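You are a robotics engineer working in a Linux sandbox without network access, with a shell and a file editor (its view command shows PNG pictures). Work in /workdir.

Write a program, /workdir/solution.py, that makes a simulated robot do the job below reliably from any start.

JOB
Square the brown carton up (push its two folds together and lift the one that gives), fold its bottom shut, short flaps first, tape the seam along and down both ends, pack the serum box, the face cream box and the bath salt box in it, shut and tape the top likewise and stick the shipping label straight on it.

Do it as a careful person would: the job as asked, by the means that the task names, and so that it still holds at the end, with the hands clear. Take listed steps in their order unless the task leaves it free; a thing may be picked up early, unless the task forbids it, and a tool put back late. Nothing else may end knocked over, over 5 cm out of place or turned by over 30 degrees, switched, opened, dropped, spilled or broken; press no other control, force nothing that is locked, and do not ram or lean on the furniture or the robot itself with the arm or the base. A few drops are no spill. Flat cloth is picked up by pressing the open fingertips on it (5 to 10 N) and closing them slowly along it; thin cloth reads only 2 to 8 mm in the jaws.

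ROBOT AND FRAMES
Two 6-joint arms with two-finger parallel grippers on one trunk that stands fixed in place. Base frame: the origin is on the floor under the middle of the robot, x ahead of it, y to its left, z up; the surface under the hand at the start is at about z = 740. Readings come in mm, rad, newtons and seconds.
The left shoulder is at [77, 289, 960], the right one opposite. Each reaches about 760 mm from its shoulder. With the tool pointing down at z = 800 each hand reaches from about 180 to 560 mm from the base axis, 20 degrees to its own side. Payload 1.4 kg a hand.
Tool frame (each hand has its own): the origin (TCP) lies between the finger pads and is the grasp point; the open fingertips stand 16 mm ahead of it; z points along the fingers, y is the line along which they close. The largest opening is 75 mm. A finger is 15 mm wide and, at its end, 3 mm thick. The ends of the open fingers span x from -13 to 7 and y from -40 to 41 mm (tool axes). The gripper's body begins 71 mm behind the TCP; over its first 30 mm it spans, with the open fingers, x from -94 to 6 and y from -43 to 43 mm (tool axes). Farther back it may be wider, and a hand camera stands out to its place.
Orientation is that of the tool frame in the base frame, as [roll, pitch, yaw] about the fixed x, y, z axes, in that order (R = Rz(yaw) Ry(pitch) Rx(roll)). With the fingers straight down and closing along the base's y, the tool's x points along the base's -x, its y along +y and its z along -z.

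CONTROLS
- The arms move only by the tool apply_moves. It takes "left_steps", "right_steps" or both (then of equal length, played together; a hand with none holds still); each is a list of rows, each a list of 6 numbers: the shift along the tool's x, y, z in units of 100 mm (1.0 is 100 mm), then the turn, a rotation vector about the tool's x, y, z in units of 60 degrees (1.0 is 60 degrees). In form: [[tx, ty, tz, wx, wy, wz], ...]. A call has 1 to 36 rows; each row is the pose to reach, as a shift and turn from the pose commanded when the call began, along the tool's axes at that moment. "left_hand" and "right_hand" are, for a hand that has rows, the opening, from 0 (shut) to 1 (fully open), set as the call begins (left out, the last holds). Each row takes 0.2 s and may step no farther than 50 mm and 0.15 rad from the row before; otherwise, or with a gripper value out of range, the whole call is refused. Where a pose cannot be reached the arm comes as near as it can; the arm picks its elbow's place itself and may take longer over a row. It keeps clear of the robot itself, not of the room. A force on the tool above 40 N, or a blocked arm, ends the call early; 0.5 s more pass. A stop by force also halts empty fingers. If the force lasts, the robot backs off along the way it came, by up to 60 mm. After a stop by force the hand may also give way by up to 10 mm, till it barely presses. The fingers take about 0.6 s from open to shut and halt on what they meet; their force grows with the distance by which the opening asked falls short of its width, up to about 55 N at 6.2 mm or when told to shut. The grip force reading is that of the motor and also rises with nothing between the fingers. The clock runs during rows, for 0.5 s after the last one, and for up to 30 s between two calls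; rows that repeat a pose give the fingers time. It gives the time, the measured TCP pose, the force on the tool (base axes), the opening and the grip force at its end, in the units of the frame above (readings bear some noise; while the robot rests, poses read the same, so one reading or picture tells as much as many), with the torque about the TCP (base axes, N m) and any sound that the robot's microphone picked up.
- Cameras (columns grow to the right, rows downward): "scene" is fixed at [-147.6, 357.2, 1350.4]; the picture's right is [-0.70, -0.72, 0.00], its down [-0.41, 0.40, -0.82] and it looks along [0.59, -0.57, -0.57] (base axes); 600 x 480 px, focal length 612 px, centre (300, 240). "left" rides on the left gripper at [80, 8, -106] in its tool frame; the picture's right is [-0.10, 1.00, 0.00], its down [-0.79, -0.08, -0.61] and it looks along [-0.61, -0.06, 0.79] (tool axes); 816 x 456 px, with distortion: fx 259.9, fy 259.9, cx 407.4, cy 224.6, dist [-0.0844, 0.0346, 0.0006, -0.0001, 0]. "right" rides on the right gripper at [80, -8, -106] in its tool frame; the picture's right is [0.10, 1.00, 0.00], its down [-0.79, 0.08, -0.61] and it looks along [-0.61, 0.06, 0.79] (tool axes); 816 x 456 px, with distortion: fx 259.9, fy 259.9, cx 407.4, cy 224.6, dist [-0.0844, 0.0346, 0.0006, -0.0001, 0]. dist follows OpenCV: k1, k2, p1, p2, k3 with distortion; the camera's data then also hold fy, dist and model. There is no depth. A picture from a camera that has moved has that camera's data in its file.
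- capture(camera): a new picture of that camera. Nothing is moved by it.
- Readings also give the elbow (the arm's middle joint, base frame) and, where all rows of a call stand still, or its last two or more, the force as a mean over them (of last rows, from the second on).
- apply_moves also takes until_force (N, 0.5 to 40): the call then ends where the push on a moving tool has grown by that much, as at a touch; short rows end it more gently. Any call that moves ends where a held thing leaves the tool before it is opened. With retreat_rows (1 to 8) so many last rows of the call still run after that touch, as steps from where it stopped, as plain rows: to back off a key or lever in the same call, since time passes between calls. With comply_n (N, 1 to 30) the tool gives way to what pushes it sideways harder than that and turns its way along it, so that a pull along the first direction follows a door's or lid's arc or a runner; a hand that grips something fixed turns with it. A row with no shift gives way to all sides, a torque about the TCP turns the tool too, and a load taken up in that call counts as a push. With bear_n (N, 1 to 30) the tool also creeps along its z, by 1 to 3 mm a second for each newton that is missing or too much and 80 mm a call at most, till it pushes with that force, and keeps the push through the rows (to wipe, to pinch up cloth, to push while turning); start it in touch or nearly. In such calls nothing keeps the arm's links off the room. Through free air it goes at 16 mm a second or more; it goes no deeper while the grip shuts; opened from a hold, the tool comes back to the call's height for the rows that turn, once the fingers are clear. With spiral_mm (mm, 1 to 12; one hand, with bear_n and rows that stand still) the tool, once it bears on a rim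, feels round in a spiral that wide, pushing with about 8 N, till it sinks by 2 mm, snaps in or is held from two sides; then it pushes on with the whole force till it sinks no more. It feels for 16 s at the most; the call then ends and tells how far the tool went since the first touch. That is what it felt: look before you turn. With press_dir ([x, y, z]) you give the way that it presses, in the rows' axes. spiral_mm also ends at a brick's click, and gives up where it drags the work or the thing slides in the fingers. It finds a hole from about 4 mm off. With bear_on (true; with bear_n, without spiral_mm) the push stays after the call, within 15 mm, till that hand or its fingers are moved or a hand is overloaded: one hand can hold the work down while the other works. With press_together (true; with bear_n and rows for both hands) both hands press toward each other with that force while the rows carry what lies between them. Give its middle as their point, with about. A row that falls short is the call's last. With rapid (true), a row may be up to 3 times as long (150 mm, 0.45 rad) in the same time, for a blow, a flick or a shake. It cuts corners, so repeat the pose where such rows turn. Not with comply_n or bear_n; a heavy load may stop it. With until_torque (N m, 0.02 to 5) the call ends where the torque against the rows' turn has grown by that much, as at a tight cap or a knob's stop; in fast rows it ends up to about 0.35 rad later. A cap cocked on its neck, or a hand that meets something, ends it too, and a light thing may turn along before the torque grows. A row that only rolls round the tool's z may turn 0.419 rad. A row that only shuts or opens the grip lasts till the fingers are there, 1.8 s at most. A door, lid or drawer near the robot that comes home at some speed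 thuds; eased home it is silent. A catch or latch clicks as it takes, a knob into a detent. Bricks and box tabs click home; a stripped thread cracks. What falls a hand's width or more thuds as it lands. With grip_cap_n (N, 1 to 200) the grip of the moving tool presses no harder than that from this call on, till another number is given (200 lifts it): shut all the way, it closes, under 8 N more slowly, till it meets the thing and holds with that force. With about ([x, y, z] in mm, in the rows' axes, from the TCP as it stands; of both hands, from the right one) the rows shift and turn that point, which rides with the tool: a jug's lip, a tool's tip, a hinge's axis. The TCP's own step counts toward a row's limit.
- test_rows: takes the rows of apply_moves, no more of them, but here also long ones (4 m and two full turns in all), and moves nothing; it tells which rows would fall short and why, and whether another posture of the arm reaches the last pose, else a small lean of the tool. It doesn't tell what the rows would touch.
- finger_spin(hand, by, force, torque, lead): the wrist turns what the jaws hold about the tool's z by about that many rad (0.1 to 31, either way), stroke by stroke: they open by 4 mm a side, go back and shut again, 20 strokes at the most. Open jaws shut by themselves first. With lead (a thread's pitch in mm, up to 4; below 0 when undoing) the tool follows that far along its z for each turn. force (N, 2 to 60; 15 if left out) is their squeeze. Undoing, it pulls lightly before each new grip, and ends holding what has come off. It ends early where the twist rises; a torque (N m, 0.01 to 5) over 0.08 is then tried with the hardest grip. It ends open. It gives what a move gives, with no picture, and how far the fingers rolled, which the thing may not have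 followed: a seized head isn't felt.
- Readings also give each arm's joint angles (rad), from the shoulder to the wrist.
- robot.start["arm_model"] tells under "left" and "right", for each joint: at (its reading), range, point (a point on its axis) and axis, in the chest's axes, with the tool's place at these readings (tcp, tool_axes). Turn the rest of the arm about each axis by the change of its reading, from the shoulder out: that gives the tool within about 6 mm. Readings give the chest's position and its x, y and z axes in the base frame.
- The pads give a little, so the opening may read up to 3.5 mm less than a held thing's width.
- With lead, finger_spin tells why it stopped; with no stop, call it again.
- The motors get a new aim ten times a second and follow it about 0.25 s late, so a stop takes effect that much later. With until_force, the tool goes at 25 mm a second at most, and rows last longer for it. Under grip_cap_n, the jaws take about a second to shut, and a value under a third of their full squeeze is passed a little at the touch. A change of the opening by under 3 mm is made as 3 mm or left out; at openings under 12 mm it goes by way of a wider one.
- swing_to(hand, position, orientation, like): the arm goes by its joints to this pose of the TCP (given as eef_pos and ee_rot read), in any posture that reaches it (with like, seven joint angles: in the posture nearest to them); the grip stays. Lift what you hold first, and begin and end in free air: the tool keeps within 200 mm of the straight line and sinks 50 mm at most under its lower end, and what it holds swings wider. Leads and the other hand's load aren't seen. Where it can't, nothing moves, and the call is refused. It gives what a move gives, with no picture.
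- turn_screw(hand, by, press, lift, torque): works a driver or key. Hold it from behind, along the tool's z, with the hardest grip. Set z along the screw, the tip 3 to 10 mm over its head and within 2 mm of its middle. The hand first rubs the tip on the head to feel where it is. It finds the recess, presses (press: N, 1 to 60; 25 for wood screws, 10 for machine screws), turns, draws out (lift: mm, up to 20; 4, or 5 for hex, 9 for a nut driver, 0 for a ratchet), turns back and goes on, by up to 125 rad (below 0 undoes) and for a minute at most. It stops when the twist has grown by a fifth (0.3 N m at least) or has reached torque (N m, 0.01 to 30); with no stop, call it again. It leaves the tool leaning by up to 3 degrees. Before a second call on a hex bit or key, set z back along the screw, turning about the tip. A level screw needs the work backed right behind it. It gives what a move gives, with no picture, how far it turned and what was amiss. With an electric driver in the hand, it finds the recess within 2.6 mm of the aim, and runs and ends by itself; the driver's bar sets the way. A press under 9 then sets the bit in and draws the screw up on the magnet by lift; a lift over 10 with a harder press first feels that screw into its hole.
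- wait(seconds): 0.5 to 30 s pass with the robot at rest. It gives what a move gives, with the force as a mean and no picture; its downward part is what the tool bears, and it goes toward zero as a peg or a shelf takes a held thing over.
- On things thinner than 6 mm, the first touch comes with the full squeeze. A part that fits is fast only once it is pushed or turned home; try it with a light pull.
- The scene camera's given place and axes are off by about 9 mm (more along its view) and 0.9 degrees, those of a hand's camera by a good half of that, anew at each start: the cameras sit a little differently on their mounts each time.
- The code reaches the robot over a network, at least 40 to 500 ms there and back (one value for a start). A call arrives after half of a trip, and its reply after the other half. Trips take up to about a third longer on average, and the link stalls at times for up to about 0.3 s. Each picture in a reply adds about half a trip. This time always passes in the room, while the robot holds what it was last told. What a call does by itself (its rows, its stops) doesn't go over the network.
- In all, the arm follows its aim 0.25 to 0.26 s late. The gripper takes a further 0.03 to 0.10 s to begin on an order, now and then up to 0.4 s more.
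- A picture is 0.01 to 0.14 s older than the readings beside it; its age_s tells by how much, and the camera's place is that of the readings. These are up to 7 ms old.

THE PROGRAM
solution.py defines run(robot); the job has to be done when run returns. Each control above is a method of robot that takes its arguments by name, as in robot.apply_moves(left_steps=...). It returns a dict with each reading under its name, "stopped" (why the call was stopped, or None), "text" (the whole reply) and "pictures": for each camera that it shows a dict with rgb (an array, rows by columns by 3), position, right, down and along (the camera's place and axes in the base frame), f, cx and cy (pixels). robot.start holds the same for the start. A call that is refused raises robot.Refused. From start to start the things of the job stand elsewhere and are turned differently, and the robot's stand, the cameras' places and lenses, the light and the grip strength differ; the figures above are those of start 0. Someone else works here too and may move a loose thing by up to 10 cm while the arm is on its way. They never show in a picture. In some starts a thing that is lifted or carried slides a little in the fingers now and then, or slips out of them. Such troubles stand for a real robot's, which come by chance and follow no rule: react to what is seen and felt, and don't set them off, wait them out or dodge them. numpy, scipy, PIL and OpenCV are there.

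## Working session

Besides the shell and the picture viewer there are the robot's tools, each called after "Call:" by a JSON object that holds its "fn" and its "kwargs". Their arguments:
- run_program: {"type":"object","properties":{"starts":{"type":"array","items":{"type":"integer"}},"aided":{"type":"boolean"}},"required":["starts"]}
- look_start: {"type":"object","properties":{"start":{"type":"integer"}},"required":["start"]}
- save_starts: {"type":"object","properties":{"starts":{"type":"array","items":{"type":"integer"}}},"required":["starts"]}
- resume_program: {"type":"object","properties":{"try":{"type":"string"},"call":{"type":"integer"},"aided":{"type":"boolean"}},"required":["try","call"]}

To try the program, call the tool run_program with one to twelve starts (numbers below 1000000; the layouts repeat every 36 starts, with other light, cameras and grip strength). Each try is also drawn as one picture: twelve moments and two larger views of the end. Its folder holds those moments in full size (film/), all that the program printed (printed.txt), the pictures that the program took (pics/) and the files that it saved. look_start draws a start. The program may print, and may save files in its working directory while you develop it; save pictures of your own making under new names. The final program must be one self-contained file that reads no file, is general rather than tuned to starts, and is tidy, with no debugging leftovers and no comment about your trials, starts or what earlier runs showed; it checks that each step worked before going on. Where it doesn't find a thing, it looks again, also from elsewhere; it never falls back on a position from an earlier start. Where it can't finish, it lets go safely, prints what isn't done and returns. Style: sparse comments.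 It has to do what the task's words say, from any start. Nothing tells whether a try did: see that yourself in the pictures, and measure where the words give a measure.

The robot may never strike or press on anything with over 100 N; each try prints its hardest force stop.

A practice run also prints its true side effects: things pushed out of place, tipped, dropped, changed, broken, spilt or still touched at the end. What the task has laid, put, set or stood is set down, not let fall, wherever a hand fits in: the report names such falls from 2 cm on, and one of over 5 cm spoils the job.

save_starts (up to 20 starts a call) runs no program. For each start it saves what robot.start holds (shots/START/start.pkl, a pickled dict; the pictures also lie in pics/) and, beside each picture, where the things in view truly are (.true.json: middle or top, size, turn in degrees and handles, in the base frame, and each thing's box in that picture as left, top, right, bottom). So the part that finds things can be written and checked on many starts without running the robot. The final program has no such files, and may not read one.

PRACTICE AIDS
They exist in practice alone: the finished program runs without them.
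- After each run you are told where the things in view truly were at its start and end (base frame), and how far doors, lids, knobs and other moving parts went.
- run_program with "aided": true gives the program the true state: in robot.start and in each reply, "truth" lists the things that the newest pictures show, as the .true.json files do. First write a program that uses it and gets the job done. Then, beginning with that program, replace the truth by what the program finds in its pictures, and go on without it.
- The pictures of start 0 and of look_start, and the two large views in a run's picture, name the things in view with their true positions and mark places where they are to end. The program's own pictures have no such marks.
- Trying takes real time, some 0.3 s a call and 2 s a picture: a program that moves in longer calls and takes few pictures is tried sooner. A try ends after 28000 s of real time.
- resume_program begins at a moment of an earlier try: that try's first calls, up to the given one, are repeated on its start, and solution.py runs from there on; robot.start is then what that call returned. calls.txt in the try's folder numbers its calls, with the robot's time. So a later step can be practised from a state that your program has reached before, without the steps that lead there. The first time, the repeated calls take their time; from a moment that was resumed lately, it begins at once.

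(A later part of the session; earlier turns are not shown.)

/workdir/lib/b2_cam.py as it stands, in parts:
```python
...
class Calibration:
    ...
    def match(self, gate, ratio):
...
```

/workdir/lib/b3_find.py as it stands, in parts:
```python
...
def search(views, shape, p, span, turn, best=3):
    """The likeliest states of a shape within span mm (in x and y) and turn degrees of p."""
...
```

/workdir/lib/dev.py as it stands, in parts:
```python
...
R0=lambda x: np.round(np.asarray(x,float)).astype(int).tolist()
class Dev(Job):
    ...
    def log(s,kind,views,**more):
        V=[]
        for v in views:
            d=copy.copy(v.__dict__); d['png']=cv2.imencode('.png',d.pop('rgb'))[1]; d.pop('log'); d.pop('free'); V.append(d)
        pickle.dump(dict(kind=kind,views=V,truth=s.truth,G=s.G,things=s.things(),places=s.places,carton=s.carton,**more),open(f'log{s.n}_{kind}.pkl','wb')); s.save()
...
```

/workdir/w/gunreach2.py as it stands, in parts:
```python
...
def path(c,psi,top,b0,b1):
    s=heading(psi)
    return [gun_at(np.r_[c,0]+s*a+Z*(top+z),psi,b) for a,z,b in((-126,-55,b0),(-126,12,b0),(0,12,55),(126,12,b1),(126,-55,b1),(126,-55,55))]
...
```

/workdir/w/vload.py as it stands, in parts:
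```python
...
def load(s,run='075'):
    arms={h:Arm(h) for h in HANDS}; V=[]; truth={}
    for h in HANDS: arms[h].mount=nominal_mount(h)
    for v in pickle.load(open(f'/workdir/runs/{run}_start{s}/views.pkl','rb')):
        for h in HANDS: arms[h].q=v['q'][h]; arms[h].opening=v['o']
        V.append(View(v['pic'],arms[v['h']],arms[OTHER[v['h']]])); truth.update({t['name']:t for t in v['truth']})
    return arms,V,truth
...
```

```bash
cd /workdir; sed -n 196,232p runs/099_start65/log.txt | cut -c1-200; echo ======; sed -n 36,72p runs/099_start46/log.txt | cut -c1-200
```

```text
    way right r:reac2.1,trun8.1,othe3.1,room2.6
[314] t=720.5 track Carton [463, -256, -49, -2, 92, 98, 47, 45] err [0, -1, 0, 0, -1, 0, 1, 0] 0.67 168 1
[314] t=720.5 real=2720 cpu=74    ===== taping its top
[316] spot gun 50 [323, -675, 21] err [2, 1, 1] [0.7, 42.0, 0.51]
[318] t=728.8 gun gripped | l p=[299,381,981] e=[-1,1,1]/0 W=[0,0,-1] o=0.0 | r p=[279,-711,762] e=[1,0,0]/0 W=[0,0,0] o=21.9
    way left l:reac1.4,trun12.1,arm4.6,gun3.7,room4.1
    way left l:reac0.5,trun16.2,slop1.1,arm1.0,gun0.4,room1.1
[321] confirm [1, 3, 0] 0.67 55 true [0, 1, 0]
[322] t=737.3 halfway | l p=[409,-198,872] e=[-3,-1,-3]/0 W=[-1,1,-6] o=74.8 | r p=[280,-710,842] e=[2,1,0]/0 W=[-1,0,0] o=21.9
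[323] t=738.6 held | l p=[407,-198,858] e=[-5,-1,-2]/1 W=[2,-2,-13] o=35.2 | r p=[280,-710,842] e=[2,1,0]/0 W=[-1,0,0] o=21.9
[325]  roller 159 4 -70 beta 85 skew 0 0 F [0, -1, 0]
[326] heard: rip roller 119 0 -69 beta 86 skew 0 0 F [-5, 0, 1]
[327] heard: rip, snap, rip roller 118 6 -23 beta 85 skew 1 -1 F [-5, -1, 2]
[328] heard: rip roller 117 -22 -7 beta 78 skew -5 3 F [-7, -1, 0]
   # 331 stopped in row 6 (left hand): the arm was blocked; the commanded pose is now the measured one heard: snap
    RETRY stopped in row 6 (left hand): the arm was blocked; the commanded pose is now the measured one
    way left l:reac1.8,trun15.3,othe4.9,room3.4
    way right r:reac1.1,trun16.2,othe6.0,room1.6
[345] t=784.2 track Sealed [402, -186, -57, 0, 90, 90, 90, 90] err [0, 0, 0, 1, -3, -8, -1, 0] 0.6 90 1
[345] TAPE [0.08, nan, 1.0]
    way left l:reac0.6,trun6.4,cart-0.1,flap4.2,room-0.4
    RETRY the hand cannot get there
    way left l:reac2.2,trun16.2,othe4.1,room5.7
    way right r:reac2.5,trun4.3,othe3.4,room2.5
[350] t=791.4 track Carton [401, -185, -57, -2, 92, 90, 87, 89] err [-1, 1, 0, -1, -1, -8, -4, -2] 0.58 150 1
    way left l:reac0.6,trun6.5,cart-0.1,flap4.2,room-0.4
    RETRY the hand cannot get there
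    way left l:reac2.2,trun16.2,othe4.1,room5.7
    way right r:reac2.5,trun4.3,othe3.4,room2.5
[356] t=798.7 track Carton [399, -184, -57, -1, 92, 90, 87, 89] err [-3, 2, 0, 0, -1, -8, -3, -1] 0.61 150 1
    way left l:reac0.3,trun5.4,cart-0.5,flap2.4,room-0.5
    RETRY the hand cannot get there
    way left l:reac2.2,trun16.2,othe4.1,room5.7
    way right r:reac2.5,trun4.1,othe3.4,room2.5
[362] t=806.2 track Carton [399, -183, -57, -1, 92, 90, 87, 89] err [-2, 3, 0, 1, -1, -8, -4, -2] 0.56 147 1
    RETRY it did not work in several tries
[366] spot gun 50 [354, -645, 23] err None [0.44, 6.0, 0.03]
======
    way right r:reac0.6,trun2.6,room4.5
[70] confirm [-3, 1, 0] 0.57 59 true [-4, -2, 0]
[72] t=169.4 gripped | l p=[300,380,979] e=[0,0,-1]/0 W=[0,0,1] o=0.0 | r p=[358,-153,921] e=[2,-3,9]/3 W=[-1,1,-2] o=3.1
[74] t=176.3 touches | l p=[300,380,979] e=[0,0,-1]/0 W=[0,0,1] o=0.0 | r p=[472,-199,997] e=[0,-1,-2]/0 W=[-1,0,1] o=2.7
[75] t=177.9 stands | l p=[300,380,979] e=[0,0,-1]/0 W=[0,0,1] o=0.0 | r p=[499,-176,970] e=[-1,-2,-4]/2 W=[0,1,-2] o=3.1
    way left l:reac2.2,trun4.9,othe2.5,room5.7
    way right r:reac1.7,trun13.2,othe2.4,room5.7
[80] t=185.7 track Carton [457, -233, -47, 2, 1, -2, -1, 1] err [4, -1, 0, -2, 1, -2, -1, 0] 0.55 170 1
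[80] t=185.7 real=745 cpu=57    ===== folding its bottom shut
    pair 52 l:reac1.6,trun16.2,cart0.9,flap1.0,room5.8 r:reac1.2,trun10.8,cart2.2,flap1.3,room7.8
[84] confirm [1, -4, 0] 0.6 68 true [-4, 1, 0]
[88] t=207.7 led | l p=[527,-175,970] e=[0,-2,2]/1 W=[0,0,0] o=2.7 | r p=[431,-327,966] e=[0,1,-2]/1 W=[0,0,1] o=2.7
    way left l:reac2.8,trun16.2,othe5.0,room5.7
    way right r:reac1.5,trun4.3,othe1.7,room5.7
[93] t=216.2 track Carton [461, -233, -48, 4, -1, -2, -15, -13] err [2, -1, 0, 0, -1, -2, -3, -1] 0.54 169 1
    pair 85 l:reac1.1,trun7.9,flap1.5,room4.9 r:reac0.5,trun16.2,flap0.8,room5.4
[97] confirm [2, -2, 0] 0.38 130 true [-2, 1, 0]
    way left l:reac1.8,trun16.2,othe5.9,room5.4
    way right r:reac1.5,trun4.3,othe1.9,room5.7
[101] t=230.6 track Carton [463, -236, -48, 3, -9, -4, -15, -13] err [5, -4, 0, 0, -9, -4, -3, -2] 0.47 169 5
[104] t=244.3 in | l p=[361,-172,931] e=[0,0,44]/4 W=[3,-6,-12] o=74.9 | r p=[513,-335,943] e=[8,-1,52]/6 W=[3,-1,-19] o=74.9
[105] t=246.7 pinched | l p=[368,-178,926] e=[7,-7,39]/5 W=[2,-4,-10] o=18.3 | r p=[516,-338,918] e=[12,-4,28]/4 W=[0,0,-11] o=16.8
    way left l:reac1.8,trun16.2,othe5.9,room5.4
    way right r:reac1.5,trun4.3,othe1.9,room5.7
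    TRUE lying True
[112] t=257.0 track Carton [419, -330, -73, 2, 101, -8, -14, -11] err None 0.12 132 5
    way left l:reac1.4,trun9.6,othe2.7,room5.7
    way right r:reac1.4,trun7.5,othe1.4,room5.7
    TRUE lying True
[116] t=264.1 track Carton [416, -319, -73, 1, 1, -6, -6, -11] err None 0.1 239 5
    way left l:reac1.4,trun16.2,othe5.7,room4.0
    way right r:reac2.3,trun12.1,othe5.0,room4.3
    TRUE lying True
[119] t=272.9 track Carton [642, -435, 18, -1, 90, 90, 86, 84] err None 0.1 436 5
folding its bottom shut failed: the carton is not to be seen
[119] t=272.9 real=1089 cpu=84    ===== letting go
[122] t=285.2 real=1135 cpu=84    ===== setting the box down
```

```bash
cd /workdir; ls -la old src final.py | head -40; grep -n "def lay_tape" -A32 final.py | head -60; grep -n "TAPE_RUN = " -A12 final.py
```

```text
-rw-r--r-- 1 agent agent 122977 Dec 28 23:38 final.py

old:
total 12
drwxr-xr-x  3 agent agent 4096 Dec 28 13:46 .
drwxr-xr-x 10 agent agent 4096 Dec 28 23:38 ..
drwxr-xr-x  3 agent agent 4096 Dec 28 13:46 lib_1340

src:
total 52
drwxr-xr-x  3 agent agent 4096 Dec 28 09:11 .
drwxr-xr-x 10 agent agent 4096 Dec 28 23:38 ..
drwxr-xr-x  2 agent agent 4096 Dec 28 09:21 __pycache__
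-rw-r--r--  1 agent agent 3851 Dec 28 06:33 base.py
-rw-r--r--  1 agent agent 1699 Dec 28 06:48 cam0.py
-rw-r--r--  1 agent agent 8791 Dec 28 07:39 motion0.py
-rw-r--r--  1 agent agent 4056 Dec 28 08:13 plan0.py
-rw-r--r--  1 agent agent 7373 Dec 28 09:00 skills0.py
-rw-r--r--  1 agent agent 5788 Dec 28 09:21 skills1.py
1684:    def lay_tape(self):
1685-        """While the left hand holds the flaps shut, the gun rolls up one end wall, along the seam and down the other."""
1686-        c = self.carton
1687-        run = self.tape_run(c)
1688-        (above, halfway, down), (press,) = self.hold_ways(c, run).best(), self.beside_ways(c, run).best()
1689-        self.approach_carton(lambda: self.travel(self.around(), dict(left=75), left=above), ["left"])
1690-        self.go(mm=10, left=[(blend(above, halfway, 0.5), NO_FORCE), (halfway, -7 * Z)])
1691-        self.go(rows=3, grips=dict(left=26), left=(down, self.left.bearable(down, BACKING * c.u - HOLDING * Z)))
1692-        if self.left.at[2, 3] > down[2, 3] + 12:
1693-            raise Failed("the flaps do not go down")
1694-        self.carton = Sealed(c.state, c.rim)
1695-        self.travel(self.around(), right=run["near"][0][0])
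1696-        aside = self.roll(run["near"])[1] * -Z
1697-        aside += self.roll(run["start"], aside)[1] @ c.u * c.u
1698-        if abs(aside @ c.u) > 22:
1699-            raise Failed("the carton is not where the roller meets it")
1700-        heard = self.roll(run["up"], aside)[0]
1701-        if "rip" not in heard:
1702-            raise Failed("the tape does not take")
1703-        self.roll(run["over"], aside)
1704-        self.go(mm=14, left=[down, shifted(down, 30 * Z)])
1705-        self.go(grips=dict(left=0), left=shifted(press, 30 * Z))
1706-        self.go(mm=12, rows=3, left=[press, (press, self.left.bearable(press, -HOLDING * Z))])
1707-        aside = aside * [1, 1, 0]
1708-        aside -= self.roll(run["along"], aside)[1] * Z
1709-        aside += self.roll(run["end"], aside)[1] @ c.u * c.u
1710-        self.rolled_down = "rip" in self.roll(run["down"], aside)[0]
1711-        self.roll(run["cut"], aside)
1712-        self.go(left=[press, shifted(press, 35 * Z)])
1713-
1714-    def roll(self, leg, aside=0.0):
1715-        """Runs a leg of the roller's way. Gives what was heard, and how far the roller ends from its aim."""
1716-        self.heard = ""
1544:TAPE_RUN = dict(near=[(160, -70, 85, 0, 0)],
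1545-                start=[(131, -69, 85, 0, 0), (125.5, -68, 85, -4, 0), (125.5, -66, 85, -5, -0.5)],
1546-                up=[(125.5, -22, 85, -5, -1)],
1547-                over=[(125.5, -10, 85, -1.5, -1), (125, 6, 85, -1, -1), (120, 18, 85, -0.5, -0.5), (108, 18, 85, -0.5, 0), (103, 14, 85, -0.5, 5),
1548-                      (45, 15, 88, -0.5, 8)],
1549-                along=[(5, 15, 78, 0, 8), (-30, 15, 68, 0, 8), (-65, 15, 54, 0, 8), (-100, 15, 42, 0, 7), (-110, 15, 40, 0, 5), (-120, 15, 39, -1, 2.5),
1550-                       (-133, 13, 38, -1, 0), (-134, -10, 37, 0, 0)],
1551-                end=[(-125.5, -12, 37, 3, 0.5), (-125.5, -15, 37, 5, 0.5)],
1552-                down=[(-125.5, -78, 37, 5, 0.5)],
1553-                cut=[(-125.5, -79, 45, 5, 0.5), (-125.5, -73, 53, 4, 0), (-140, -62, 55, 0, 0), (-165, -45, 55, 0, 0), (-170, 25, 60, 0, 0)])
1554-
1555-
1556-def gun_grasp(flipped=1, along=-55.0, tilt=25.0, lean=0.0):
```

```bash
cd /workdir; cat > w/rolls.py <<'E'
import sys,re,glob
for d in sorted(sum([glob.glob(f'/workdir/runs/{p}_start*') for p in sys.argv[1:]],[])):
    L=open(d+'/log.txt').read().split('\n')
    for i,l in enumerate(L):
        if ' held | ' in l and 'flap held' not in l:
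            R=[x for x in L[i+1:i+9] if 'roller' in x][:4]
            h=re.search(r'l p=\[(.*?)\] e=(\S+) W=(\S+) o=(\S+)',l)
            hw=re.search(r'e=(\S+) W=(\S+)',L[i-1])
            f=lambda x: ' '.join(re.search(r'roller (\S+) (\S+) (\S+)',x).groups())+('s' if 'snap' in x else '')
            print(d[-11:].strip('/'),h[1].split(',')[2],hw[1],h[2],h[3],'|',' | '.join(f(x) for x in R))
E
python w/rolls.py 094 095 099
```

```text
094_start10 932 [-2,0,-2]/0 [-3,1,-2]/0 [2,-2,-12] | 155 1 -75 | 117 0 -65 | 116 -2 -19 | 53 0 16
094_start10 856 [-3,-1,-2]/0 [-4,0,-3]/1 [2,-2,-12] | 161 4 -64 | 118 1 -74 | 118 4 -29s | 65 7 15
094_start12 932 [-2,0,0]/0 [-5,1,-2]/1 [2,-2,-13] | 163 3 -72 | 123 2 -67 | 123 4 -20 | 35 -6 10
094_start12 857 [-3,0,0]/0 [-3,0,-2]/1 [2,-2,-13] | 163 0 -66 | 122 -1 -72 | 123 3 -25s | 43 0 10
094_start15 933 [-1,-2,-1]/1 [-1,-1,0]/1 [1,-2,-12] | 159 2 -73 | 118 1 -64 | 118 3 -20 | 45 -1 14
094_start18 932 [0,-2,-3]/1 [-1,-1,-2]/0 [1,-1,-12] | 161 3 -73 | 123 0 -65 | 124 0 -20 | 48 -1 14
094_start18 857 [-3,2,-2]/1 [-2,3,-3]/1 [2,-2,-13] | 160 5 -68 | 124 2 -68 | 125 3 -24s | 58 3 12
094_start19 933 [1,1,1]/0 [0,2,-1]/1 [2,-2,-13] | 171 2 -68 | 123 0 -70 | 124 2 -22 | 42 -1 9
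094_start19 858 [-2,0,1]/1 [-1,1,-2]/1 [2,-3,-13] | 162 2 -72 | 122 0 -68 | 121 5 -19s | 38 -5 10
094_start20 932 [0,-1,-2]/0 [0,1,-1]/0 [1,-2,-12] | 159 2 -73 | 119 3 -67 | 119 3 -17 | 40 -3 15
094_start20 858 [-3,0,0]/0 [-4,-1,-2]/0 [2,-2,-12] | 163 3 -70 | 120 5 -67 | 120 8 -20s | 37 -1 11
094_start21 932 [-1,0,-1]/0 [-4,1,-2]/0 [2,-2,-12] | 161 4 -74 | 119 1 -65 | 119 1 -20 | 45 -2 13
094_start21 857 [-5,2,-1]/1 [-6,2,-2]/2 [3,-3,-13] | 158 3 -75 | 121 3 -65 | 121 5 -18s | 44 -4 12
094_start24 932 [-4,1,0]/0 [-5,2,-2]/1 [2,-3,-13] | 157 3 -74 | 120 1 -65 | 119 1 -20 | 47 -1 14
094_start24 858 [-7,2,-2]/1 [-6,3,-1]/1 [3,-3,-14] | 158 1 -76 | 120 0 -64 | 120 4 -16s | 46 -3 15
094_start25 932 [-2,-1,-1]/0 [-3,0,-2]/1 [2,-2,-12] | 156 4 -72 | 121 0 -69 | 121 2 -19 | 53 0 15
094_start25 857 [-3,-1,-2]/0 [-3,0,-3]/1 [1,-2,-12] | 158 0 -74 | 121 0 -65 | 121 3 -18s | 49 -1 15
094_start26 934 [-1,-2,-1]/0 [-2,0,0]/0 [2,-2,-13] | 161 5 -72 | 120 3 -64 | 121 4 -18 | 44 -2 14
094_start26 859 [-3,-1,1]/0 [-2,0,-1]/0 [2,-2,-13] | 157 1 -74 | 119 0 -67 | 120 8 -15s | 41 -5 14
094_start28 931 [-3,1,-2]/1 [-4,3,-3]/1 [2,-3,-13] | 158 3 -72 | 121 2 -65 | 121 1 -20 | 50 -2 13
094_start28 856 [-3,0,-3]/1 [-2,2,-3]/1 [2,-3,-13] | 155 0 -73 | 119 2 -64 | 119 5 -17s | 45 -1 14
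094_start29 932 [0,-1,-2]/0 [3,3,-1]/1 [1,-3,-13] | 160 4 -74 | 119 1 -66 | 119 3 -18 | 39 -2 13
095_start31 933 [-1,-1,0]/0 [-2,-1,-1]/0 [2,-2,-12] | 163 2 -72 | 123 1 -65 | 122 0 -20 | 39 -2 13
095_start31 859 [-3,-1,-2]/1 [-2,0,-1]/1 [2,-2,-13] | 167 3 -71 | 122 2 -67 | 122 6 -19s | 34 -5 11
095_start33 934 [1,-4,-1]/1 [1,-2,1]/1 [1,-1,-12] | 160 1 -74 | 122 1 -64 | 122 1 -20 | 51 -1 17
095_start33 860 [-2,0,1]/0 [-2,-1,0]/0 [2,-2,-13] | 156 3 -72 | 122 1 -66 | 120 3 -20s | 55 0 16
095_start34 932 [-2,-3,0]/0 [-4,-2,-1]/0 [1,-1,-12] | 159 0 -75 | 117 -2 -66 | 117 1 -19 | 46 -4 15
095_start34 857 [-4,1,-1]/0 [-6,1,-2]/1 [2,-3,-13] | 155 1 -67 | 119 1 -73 | 119 4 -23s | 114 -7 9
095_start38 932 [-2,-2,-2]/0 [-2,1,-1]/0 [1,-2,-12] | 157 1 -75 | 117 1 -66 | 116 3 -19 | 46 1 16
095_start38 858 [-4,-3,0]/0 [-2,0,-1]/1 [2,-2,-13] | 158 0 -74 | 120 0 -64 | 120 5 -18s | 49 -1 17
095_start46 931 [-1,-1,-3]/0 [-1,1,-2]/1 [2,-2,-12] | 152 -1 -77 | 120 -1 -63 | 120 -4 -20 | 57 -3 17
095_start46 932 [-11,11,-13]/5 [-4,15,-2]/4 [3,-6,-14] | 155 4 -74 | 123 1 -65 | 122 0 -19 | 62 0 17
095_start46 855 [-6,1,-1]/1 [-8,0,-4]/1 [2,-2,-13] | 152 3 -72 | 121 1 -65 | 121 3 -20s | 69 6 22
095_start5 932 [-1,-1,-1]/0 [-4,0,-1]/1 [2,-2,-12] | 161 2 -70 | 123 1 -69 | 123 0 -23 | 47 0 14
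095_start5 857 [-3,-2,-3]/0 [-5,-1,-3]/1 [2,-2,-12] | 161 4 -70 | 123 2 -69 | 124 4 -22s | 52 1 15
095_start51 931 [1,-2,-2]/1 [1,-1,-2]/1 [1,-1,-12] | 159 3 -73 | 117 -1 -67 | 116 1 -20 | 46 0 15
095_start59 932 [-1,-1,0]/0 [-1,0,-2]/0 [1,-1,-12] | 160 3 -72 | 122 3 -62 | 121 2 -19 | 47 -2 15
095_start59 859 [-4,1,-1]/1 [-3,2,-1]/1 [2,-3,-13] | 162 4 -67 | 123 2 -68 | 122 3 -24s | 54 2 15
095_start78 932 [-1,-1,-1]/0 [-1,1,-2]/1 [2,-2,-12] | 155 3 -72 | 120 2 -66 | 120 1 -21 | 49 -1 14
095_start78 857 [-3,0,-1]/0 [-1,2,-3]/1 [1,-2,-12] | 157 3 -70 | 122 2 -67 | 122 4 -22s | 56 0 14
99_start101 931 [0,-2,-2]/1 [2,2,-2]/1 [1,-2,-12] | 162 3 -71 | 119 2 -66 | 119 2 -21 | 40 -1 12
99_start101 857 [-2,1,-4]/0 [-2,2,-4]/1 [1,-2,-12] | 161 4 -68 | 120 1 -72 | 120 6 -23s | 45 0 10
099_start35 932 [-1,-3,-3]/0 [-1,-1,-2]/0 [1,-1,-12] | 157 4 -72 | 117 0 -67 | 118 1 -21 | 42 -3 12
099_start35 857 [-4,-2,-2]/0 [-3,0,-3]/0 [1,-2,-12] | 164 5 -64 | 119 2 -73 | 120 6 -27s | 55 4 12
099_start40 934 [1,0,1]/1 [5,4,1]/2 [1,-3,-13] | 162 1 -69 | 122 2 -70 | 122 2 -19 | 120 -22 -12
099_start40 933 [-8,15,-15]/5 [-9,7,-3]/3 [4,-2,-14] | 161 2 -70 | 125 3 -67 | 126 5 -19 | 51 1 15
099_start40 932 [-8,13,-16]/5 [-10,5,-2]/3 [4,-3,-15] | 163 3 -68 | 126 2 -68 | 126 3 -21 | 51 0 13
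099_start44 932 [-2,-1,-2]/0 [-2,-1,-1]/0 [2,-2,-12] | 154 1 -71 | 120 -1 -69 | 120 0 -25 | 60 3 16
099_start44 859 [-4,0,1]/1 [-5,1,-2]/1 [2,-2,-13] | 154 2 -71 | 121 2 -67 | 121 5 -23s | 65 6 21
099_start48 933 [0,-3,-1]/0 [0,-4,-1]/1 [1,-1,-12] | 166 4 -73 | 120 2 -64 | 120 4 -17 | 38 -4 13
099_start48 857 [-3,0,0]/0 [-4,-1,-2]/0 [2,-1,-12] | 161 0 -74 | 122 4 -59 | 122 5 -18s | 30 -8 8
099_start51 932 [1,-2,-3]/1 [0,0,-2]/0 [1,-1,-12] | 155 1 -72 | 119 0 -68 | 118 0 -20 | 47 -2 13
099_start51 857 [-3,-1,0]/1 [-3,-1,-2]/1 [2,-2,-12] | 159 2 -73 | 119 3 -64 | 119 5 -17s | 51 1 17
099_start57 934 [-1,0,0]/0 [-3,0,0]/0 [2,-2,-12] | 160 4 -72 | 118 0 -67 | 118 1 -19 | 42 -2 13
099_start57 858 [-2,0,-2]/1 [-4,0,-2]/1 [2,-2,-12] | 163 3 -68 | 118 1 -70 | 118 4 -23s | 49 -1 10
099_start65 933 [-1,-1,0]/0 [2,3,-1]/1 [1,-3,-13] | 159 5 -69 | 118 2 -70 | 118 2 -24 | 40 -1 11
099_start65 858 [-3,-1,-3]/0 [-5,-1,-2]/1 [2,-2,-13] | 159 4 -70 | 119 0 -69 | 118 6 -23s | 117 -22 -7
099_start71 932 [0,0,-1]/1 [-1,1,-1]/0 [1,-2,-12] | 160 3 -66 | 121 0 -74 | 121 2 -27 | 52 0 11
099_start71 857 [-4,-1,-1]/0 [-4,1,-2]/1 [2,-2,-13] | 154 0 -75 | 126 2 -64 | 127 4 -18s | 48 -5 12
099_start87 932 [-1,-3,-2]/1 [0,-2,-2]/1 [1,-1,-12] | 155 3 -72 | 121 1 -66 | 122 1 -22 | 49 -2 13
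099_start87 857 [-3,-1,-3]/0 [-4,0,-3]/1 [1,-2,-12] | 157 3 -71 | 121 3 -66 | 120 6 -20s | 52 1 14
```

```bash
cd /workdir; cat > w/shears.py <<'E'
import sys,re,glob,pickle,numpy as np
sys.path.insert(0,'/workdir/lib')
from dev import *
for d in sorted(sum([glob.glob(f'/workdir/runs/{p}_start*') for p in sys.argv[1:]],[])):
    L=open(d+'/log.txt').read().split('\n')
    for i,l in enumerate(L):
        if re.search(r't=\S+ in \| ',l):
            T=[x for x in L[:i] if ' track ' in x][-2:]
            out=[]
            for x in T:
                n=int(re.match(r'\[(\d+)',x)[1]); D=pickle.load(open(f'{d}/log{n}_track.pkl','rb')); t=D['true']
                out.append('%.1f/%s'%(D['p'][3], 'None' if t is None else '%.1f'%t[3]))
            e=re.findall(r'e=(\S+) W=(\S+)',l)
            if D['found'].rim>900: print(d[-11:].strip('/'),*out,'FB',None if t is None else R0(t[6:]),'err',None if t is None else R0((D['p']-t)[:3]),*[' '.join(x) for x in e])
E
python w/shears.py 093 094 095 099; sed -n 1,80p lib/h_square.py
```

```text
093_start23 4.1/4.3 2.5/1.8 FB [-11, -13] err [1, 0, 0] [1,-2,6]/1 [1,0,-3] [-2,0,-2]/1 [0,-1,-1]
093_start3 1.9/3.0 1.6/1.9 FB [-12, -12] err [0, 0, 0] [3,-2,9]/1 [0,0,-4] [-3,2,3]/1 [0,-1,-3]
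093_start30 -2.7/0.3 0.0/0.0 FB [-12, -12] err [4, -1, 0] [0,-5,4]/1 [0,0,-3] [-1,0,1]/1 [0,0,-2]
093_start4 0.3/2.1 -0.3/1.1 FB [-12, -12] err [-3, -3, 0] [3,-5,6]/1 [0,0,-3] [-5,2,1]/2 [1,-1,-3]
093_start42 3.1/4.1 2.2/1.4 FB [-12, -13] err [3, -4, 0] [3,-4,9]/2 [0,-1,-4] [0,-1,0]/0 [0,0,-2]
093_start49 -0.9/-0.1 0.5/0.5 FB [-12, -12] err [1, -2, 0] [1,-3,2]/1 [0,1,-2] [-5,4,2]/1 [0,-1,-3]
093_start52 0.6/0.9 2.0/1.4 FB [-12, -12] err [3, -2, 0] [4,-2,6]/1 [0,-1,-3] [1,1,4]/1 [0,-1,-3]
093_start58 1.1/2.6 1.7/1.9 FB [-12, -12] err [2, -2, 0] [4,-3,10]/1 [1,-1,-4] [2,-1,3]/0 [0,0,-3]
093_start7 -0.4/-0.1 0.6/0.4 FB [-12, -12] err [1, -3, 0] [1,-4,7]/2 [0,0,-3] [-2,0,5]/1 [1,0,-4]
093_start8 3.1/3.4 1.2/1.8 FB [-13, -12] err [5, -1, 0] [2,-3,9]/1 [1,-1,-4] [2,-1,1]/0 [0,0,-2]
093_start9 -2.5/-1.3 -0.4/-0.4 FB [-12, -12] err [5, 0, 0] [0,-6,10]/2 [1,-1,-4] [-1,-1,1]/1 [0,-1,-2]
094_start10 2.8/5.2 4.1/3.7 FB [-12, -12] err [3, -2, 0] [4,-3,14]/2 [1,-1,-5] [5,-1,5]/2 [0,-1,-3]
094_start12 -4.5/-4.7 -2.2/-1.8 FB [-12, -12] err [1, 1, 0] [3,-7,8]/2 [0,0,-3] [-4,5,2]/1 [0,-1,-3]
094_start15 -0.4/-0.2 2.5/2.3 FB [-12, -12] err [3, -3, 0] [3,-4,5]/2 [0,1,-3] [-2,0,4]/1 [0,-1,-4]
094_start18 -0.4/-0.9 1.4/0.3 FB [-12, -11] err [3, -3, 0] [1,-3,1]/1 [0,1,-2] [-1,2,-1]/1 [0,-1,-2]
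094_start19 -1.1/-1.1 -0.7/-0.6 FB [-12, -12] err [0, -3, 0] [5,-3,8]/2 [0,0,-3] [-2,3,2]/1 [0,-1,-3]
094_start20 -1.5/-1.1 -0.4/-0.4 FB [-12, -12] err [3, -1, 0] [4,-2,6]/1 [0,0,-3] [-3,-1,5]/0 [1,0,-4]
094_start21 -2.1/-2.0 -0.3/-0.2 FB [-12, -12] err [2, -1, 0] [-1,-4,9]/1 [1,-1,-4] [-1,2,5]/1 [1,-1,-4]
094_start24 3.2/4.6 3.3/3.0 FB [-12, -12] err [3, -2, 0] [1,-3,9]/1 [1,-1,-4] [-1,1,-2]/1 [0,0,-1]
094_start25 0.5/1.0 0.4/0.8 FB [-12, -12] err [2, -2, 0] [2,-4,8]/2 [0,0,-4] [1,0,-2]/1 [0,0,-1]
094_start26 -0.4/0.7 2.0/2.3 FB [-12, -13] err [1, 0, 0] [1,-5,7]/2 [0,0,-3] [-3,2,1]/1 [0,-1,-3]
094_start28 1.4/1.9 1.0/1.4 FB [-12, -13] err [1, -2, 0] [2,-4,8]/1 [0,0,-4] [1,-1,2]/1 [0,0,-3]
094_start29 -1.7/-2.0 -0.4/0.0 FB [-11, -13] err [0, 1, 0] [4,-8,11]/3 [0,0,-4] [-3,5,1]/1 [0,-1,-2]
095_start31 -2.4/-2.4 -0.8/-0.9 FB [-12, -12] err [0, -2, 0] [4,-5,9]/1 [0,0,-4] [-2,3,4]/1 [1,-1,-3]
095_start33 0.4/0.4 0.4/0.3 FB [-12, -11] err [1, -1, 0] [0,-4,8]/1 [0,0,-3] [-2,1,-2]/1 [0,-1,-1]
095_start34 -1.1/-1.4 -1.2/-0.4 FB [-12, -12] err [-1, -5, 0] [0,-3,7]/1 [0,-1,-3] [-4,2,4]/1 [1,0,-4]
095_start38 1.2/1.4 0.7/1.3 FB [-12, -12] err [3, -1, 0] [3,-5,9]/2 [0,0,-3] [-1,1,0]/1 [0,-1,-2]
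095_start46 5.0/5.3 3.5/1.6 FB [-12, -12] err [3, 1, 0] [2,-1,43]/3 [3,-7,-12] [2,-4,53]/5 [3,-1,-20]
095_start46 -0.8/-0.9 0.6/-0.1 FB [-13, -12] err [3, 0, 0] [3,2,2]/0 [0,-1,-3] [-7,0,-3]/2 [1,-1,-1]
095_start5 2.5/2.5 2.4/2.5 FB [-12, -12] err [3, -2, 0] [2,-3,9]/2 [0,0,-4] [1,-1,3]/0 [0,0,-3]
095_start51 0.3/0.5 2.3/1.9 FB [-12, -12] err [1, -3, 0] [3,-4,10]/2 [1,-1,-4] [-3,2,-1]/1 [0,-1,-2]
095_start59 3.6/2.4 -0.3/-0.5 FB [-11, -12] err [2, -1, 0] [1,-4,9]/2 [0,0,-4] [0,0,0]/1 [0,-1,-2]
095_start78 3.5/4.0 0.2/0.6 FB [-12, -12] err [3, 0, 0] [1,-3,8]/1 [0,-1,-4] [0,0,1]/1 [0,0,-2]
99_start101 -0.3/-1.2 0.2/0.3 FB [-11, -12] err [0, 0, 0] [3,-6,11]/2 [0,0,-4] [0,3,0]/1 [0,-1,-2]
099_start35 -0.9/-0.2 0.1/0.2 FB [-11, -13] err [1, -1, 0] [3,-4,9]/1 [0,0,-4] [-5,0,3]/1 [1,0,-3]
099_start40 1.1/0.2 0.4/0.2 FB [-12, -12] err [1, 2, 0] [2,-4,9]/1 [0,-1,-3] [-3,1,4]/1 [1,0,-3]
099_start44 0.5/2.3 1.7/2.3 FB [-12, -10] err [2, -3, 0] [1,-3,7]/1 [0,0,-3] [-2,2,2]/1 [0,-1,-3]
099_start46 3.5/3.0 3.3/3.0 FB [-12, -12] err [5, -4, 0] [0,0,44]/4 [3,-6,-12] [8,-1,52]/6 [3,-1,-19]
099_start48 -0.5/-0.8 -1.0/-0.8 FB [-12, -12] err [0, -3, 0] [2,-5,5]/1 [0,0,-3] [-3,3,4]/1 [1,-1,-3]
099_start51 3.8/3.8 0.9/0.7 FB [-12, -12] err [2, -3, 0] [2,-6,3]/2 [0,1,-2] [-3,3,6]/1 [0,-1,-4]
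099_start57 -1.1/-1.2 1.1/0.4 FB [-12, -13] err [0, -3, 0] [0,-3,9]/1 [1,-1,-4] [-2,-1,4]/0 [0,0,-3]
099_start65 0.9/1.7 1.9/1.4 FB [-12, -12] err [2, -1, 0] [4,-5,11]/2 [0,0,-4] [-2,2,0]/1 [0,-1,-2]
099_start71 1.5/1.2 1.7/1.3 FB [-11, -13] err [0, -1, 0] [3,-4,7]/2 [0,0,-3] [-1,0,2]/1 [0,0,-3]
099_start76 2.8/3.2 0.7/1.1 FB [-11, -12] err [0, -3, 0] [3,-4,7]/1 [0,0,-3] [-4,1,2]/1 [0,-1,-3]
099_start87 3.7/7.0 4.3/3.2 FB [-12, -12] err [-1, 0, 0] [3,-1,7]/1 [0,0,-4] [-3,0,1]/1 [0,0,-2]
from g_pack import *


# ---------------------------------------------------------------- squaring the carton up

FLAT_BALLS = ground_balls(-110, 260, -126, 126)
RISING_ANGLES = np.array([0.0, 30, 60, 99])
# The fold's angle and the push on it, along and down. Past upright, only the push down keeps the carton from sliding.
CREASING = np.array([[80, 3.2, 1.5], [90, 2.8, 4], [99, 1.9, 7.5], [108, 1, 7], [117, 0.3, 6.5], [126, 0, 6], [136, 0, 6.5]])
OVER = np.array([14.0, 0, 56])


def backing_poses():
    """The left fingertips on the table at the near fold, in the flat carton's frame."""
    tilt, pitch, twist = grid_of((32, 40), (0, 12), (-15, 0, 15)).T
    R = rot(Z, twist) @ rot(X, pitch) @ rot(Y, -tilt) @ frame(-Z, -Y)
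    return touching(np.array([[-134.0, 0, 35], [-112, 0, 0]]), Z, R[:, None]), -0.01 * (tilt + pitch + np.abs(twist))


FOLD_TURNS = grid_of((0, 12, 24, 34), (-12, 0, 12))
AT_FOLD = (rot(Z, FOLD_TURNS[:, 1]) @ rot(X, FOLD_TURNS[:, 0]))[:, None] @ frame(-Z, -Y)


def lifting_poses(angles):
    """The shut right fingertips at the far fold as it rises."""
    a = np.radians(angles)
    tips = np.c_[112 + 150 * np.cos(a) + np.interp(angles, [0, 15], [0, 3]), 0 * a, np.maximum(150 * np.sin(a) - 2.5, 2)]
    return touching(tips, Z, np.broadcast_to(AT_FOLD, (len(AT_FOLD), len(a), 3, 3)))


def straddling_poses(angles):
    """The open right hand astride that fold, one finger behind it and one on top."""
    a, R = np.radians(angles), rot(Y, 18) @ AT_FOLD
    behind = np.c_[114 + 150 * np.cos(a) - 23 / np.tan(np.maximum(a, 1.25)), 0 * a, 150 * np.sin(a) - 19]
    outer = np.sign(R[..., :1, 1]) * R[..., 1]
    return touching(behind - 37.5 * outer, Z, np.broadcast_to(R, (len(R), len(a), 3, 3)))


def between(a, b, steps):
    """Places of the flat carton on its way from a to each of b, turning about its middle."""
    a, b = (np.r_["-1", p[..., :2] + 75 * heading(p[..., 2])[..., :2], p[..., 2:]] for p in (a, b))
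    P = a + np.linspace(0, 1, steps)[:, None] * (b - a)[..., None, :]
    return P - 75 * heading(P[..., 2])


class Squarer(Packer):
    def square_ways(self, places, *but):
        ways = []
        rising = np.concatenate([lifting_poses(RISING_ANGLES), shifted(straddling_poses(np.array([26.0, 80, 136])), np.outer([1, 0, 0], OVER))], 1)
        for arm, (local, bonus) in ((self.left, backing_poses()), (self.right, (rising, -0.01 * np.abs(FOLD_TURNS).sum(1)))):
            T = (placed(places)[..., None, None, :, :] @ local).reshape(-1, local.shape[1], 4, 4)
            w = Ways(arm, T, 0.0, len(T))
            w.bonus, w.size = bonus[w.index % len(local)], len(local)
            ways.append(w.clear("room", self.things("flat carton", *but), 20, slice(2)))
        return ways

    def flat_margins(self, P, *but):
        """How well the carton can be squared up at each of these places."""
        support = np.minimum(P[:, 0] - 85, np.minimum(P[:, 0] - 135 * heading(P[:, 2])[:, 0], P[:, 0] + 200 * heading(P[:, 2])[:, 0]) - 10)
        room = clearance(moved_balls(placed(P), ground_balls(-175, 100, -126, 126, 55)), self.things("flat carton", *but))
        return np.min([w.by_group(len(P), w.size) for w in self.square_ways(P, *but)] + [1 + (support - self.edge) / 30, room / 15], 0)

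    def tip_margin(self, p, *but):
        return self.tip_ways(p, ON_FLAPS, "flat carton", *but).margin() + 0.2

    def flat_place(self):
        """The best place for squaring the carton up and tipping it, and its margin."""
        now, best = self.places["flat carton"], np.array([480.0, -240, -82])
        for steps in (grid_of(range(-50, 51, 25), range(-125, 151, 25), range(-16, 17, 8)), grid_of(*[range(-16, 17, 8)] * 2, range(-6, 7, 3))):
            P = np.r_[[now], best + steps]
            path = moved_balls(placed(between(now, P, 5)), FLAT_BALLS)
            gaps = clearance(path, self.things(*MOVABLE))
            margin = np.minimum(self.flat_margins(P, *SIZES), 1 + np.min(gaps - np.minimum(gaps[:, :1], 20), 1) / 18)
            in_the_way = sum(clearance(path, [outline(name, self.places[name])]).min(1) < 10 for name in SIZES)
            in_the_way += sum(np.linalg.norm(P[:, :2] - 170 * heading(P[:, 2])[:, :2] - self.places[name][:2], axis=1) < 105 for name in SIZES)
            cost = 0.03 * in_the_way + np.linalg.norm((P - now) * [1, 1, 2], axis=1) / 2000 + np.abs(P[:, 2] + 75) / 400
            cost[0] -= 0.15
            short = np.argsort(cost - np.minimum(margin, 1.05))[:40]
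            margin[short] = np.minimum(margin[short], [self.tip_margin(p, *SIZES) for p in P[short]])
            i = short[np.argmin((cost - np.minimum(margin, 1.05))[short])]
```

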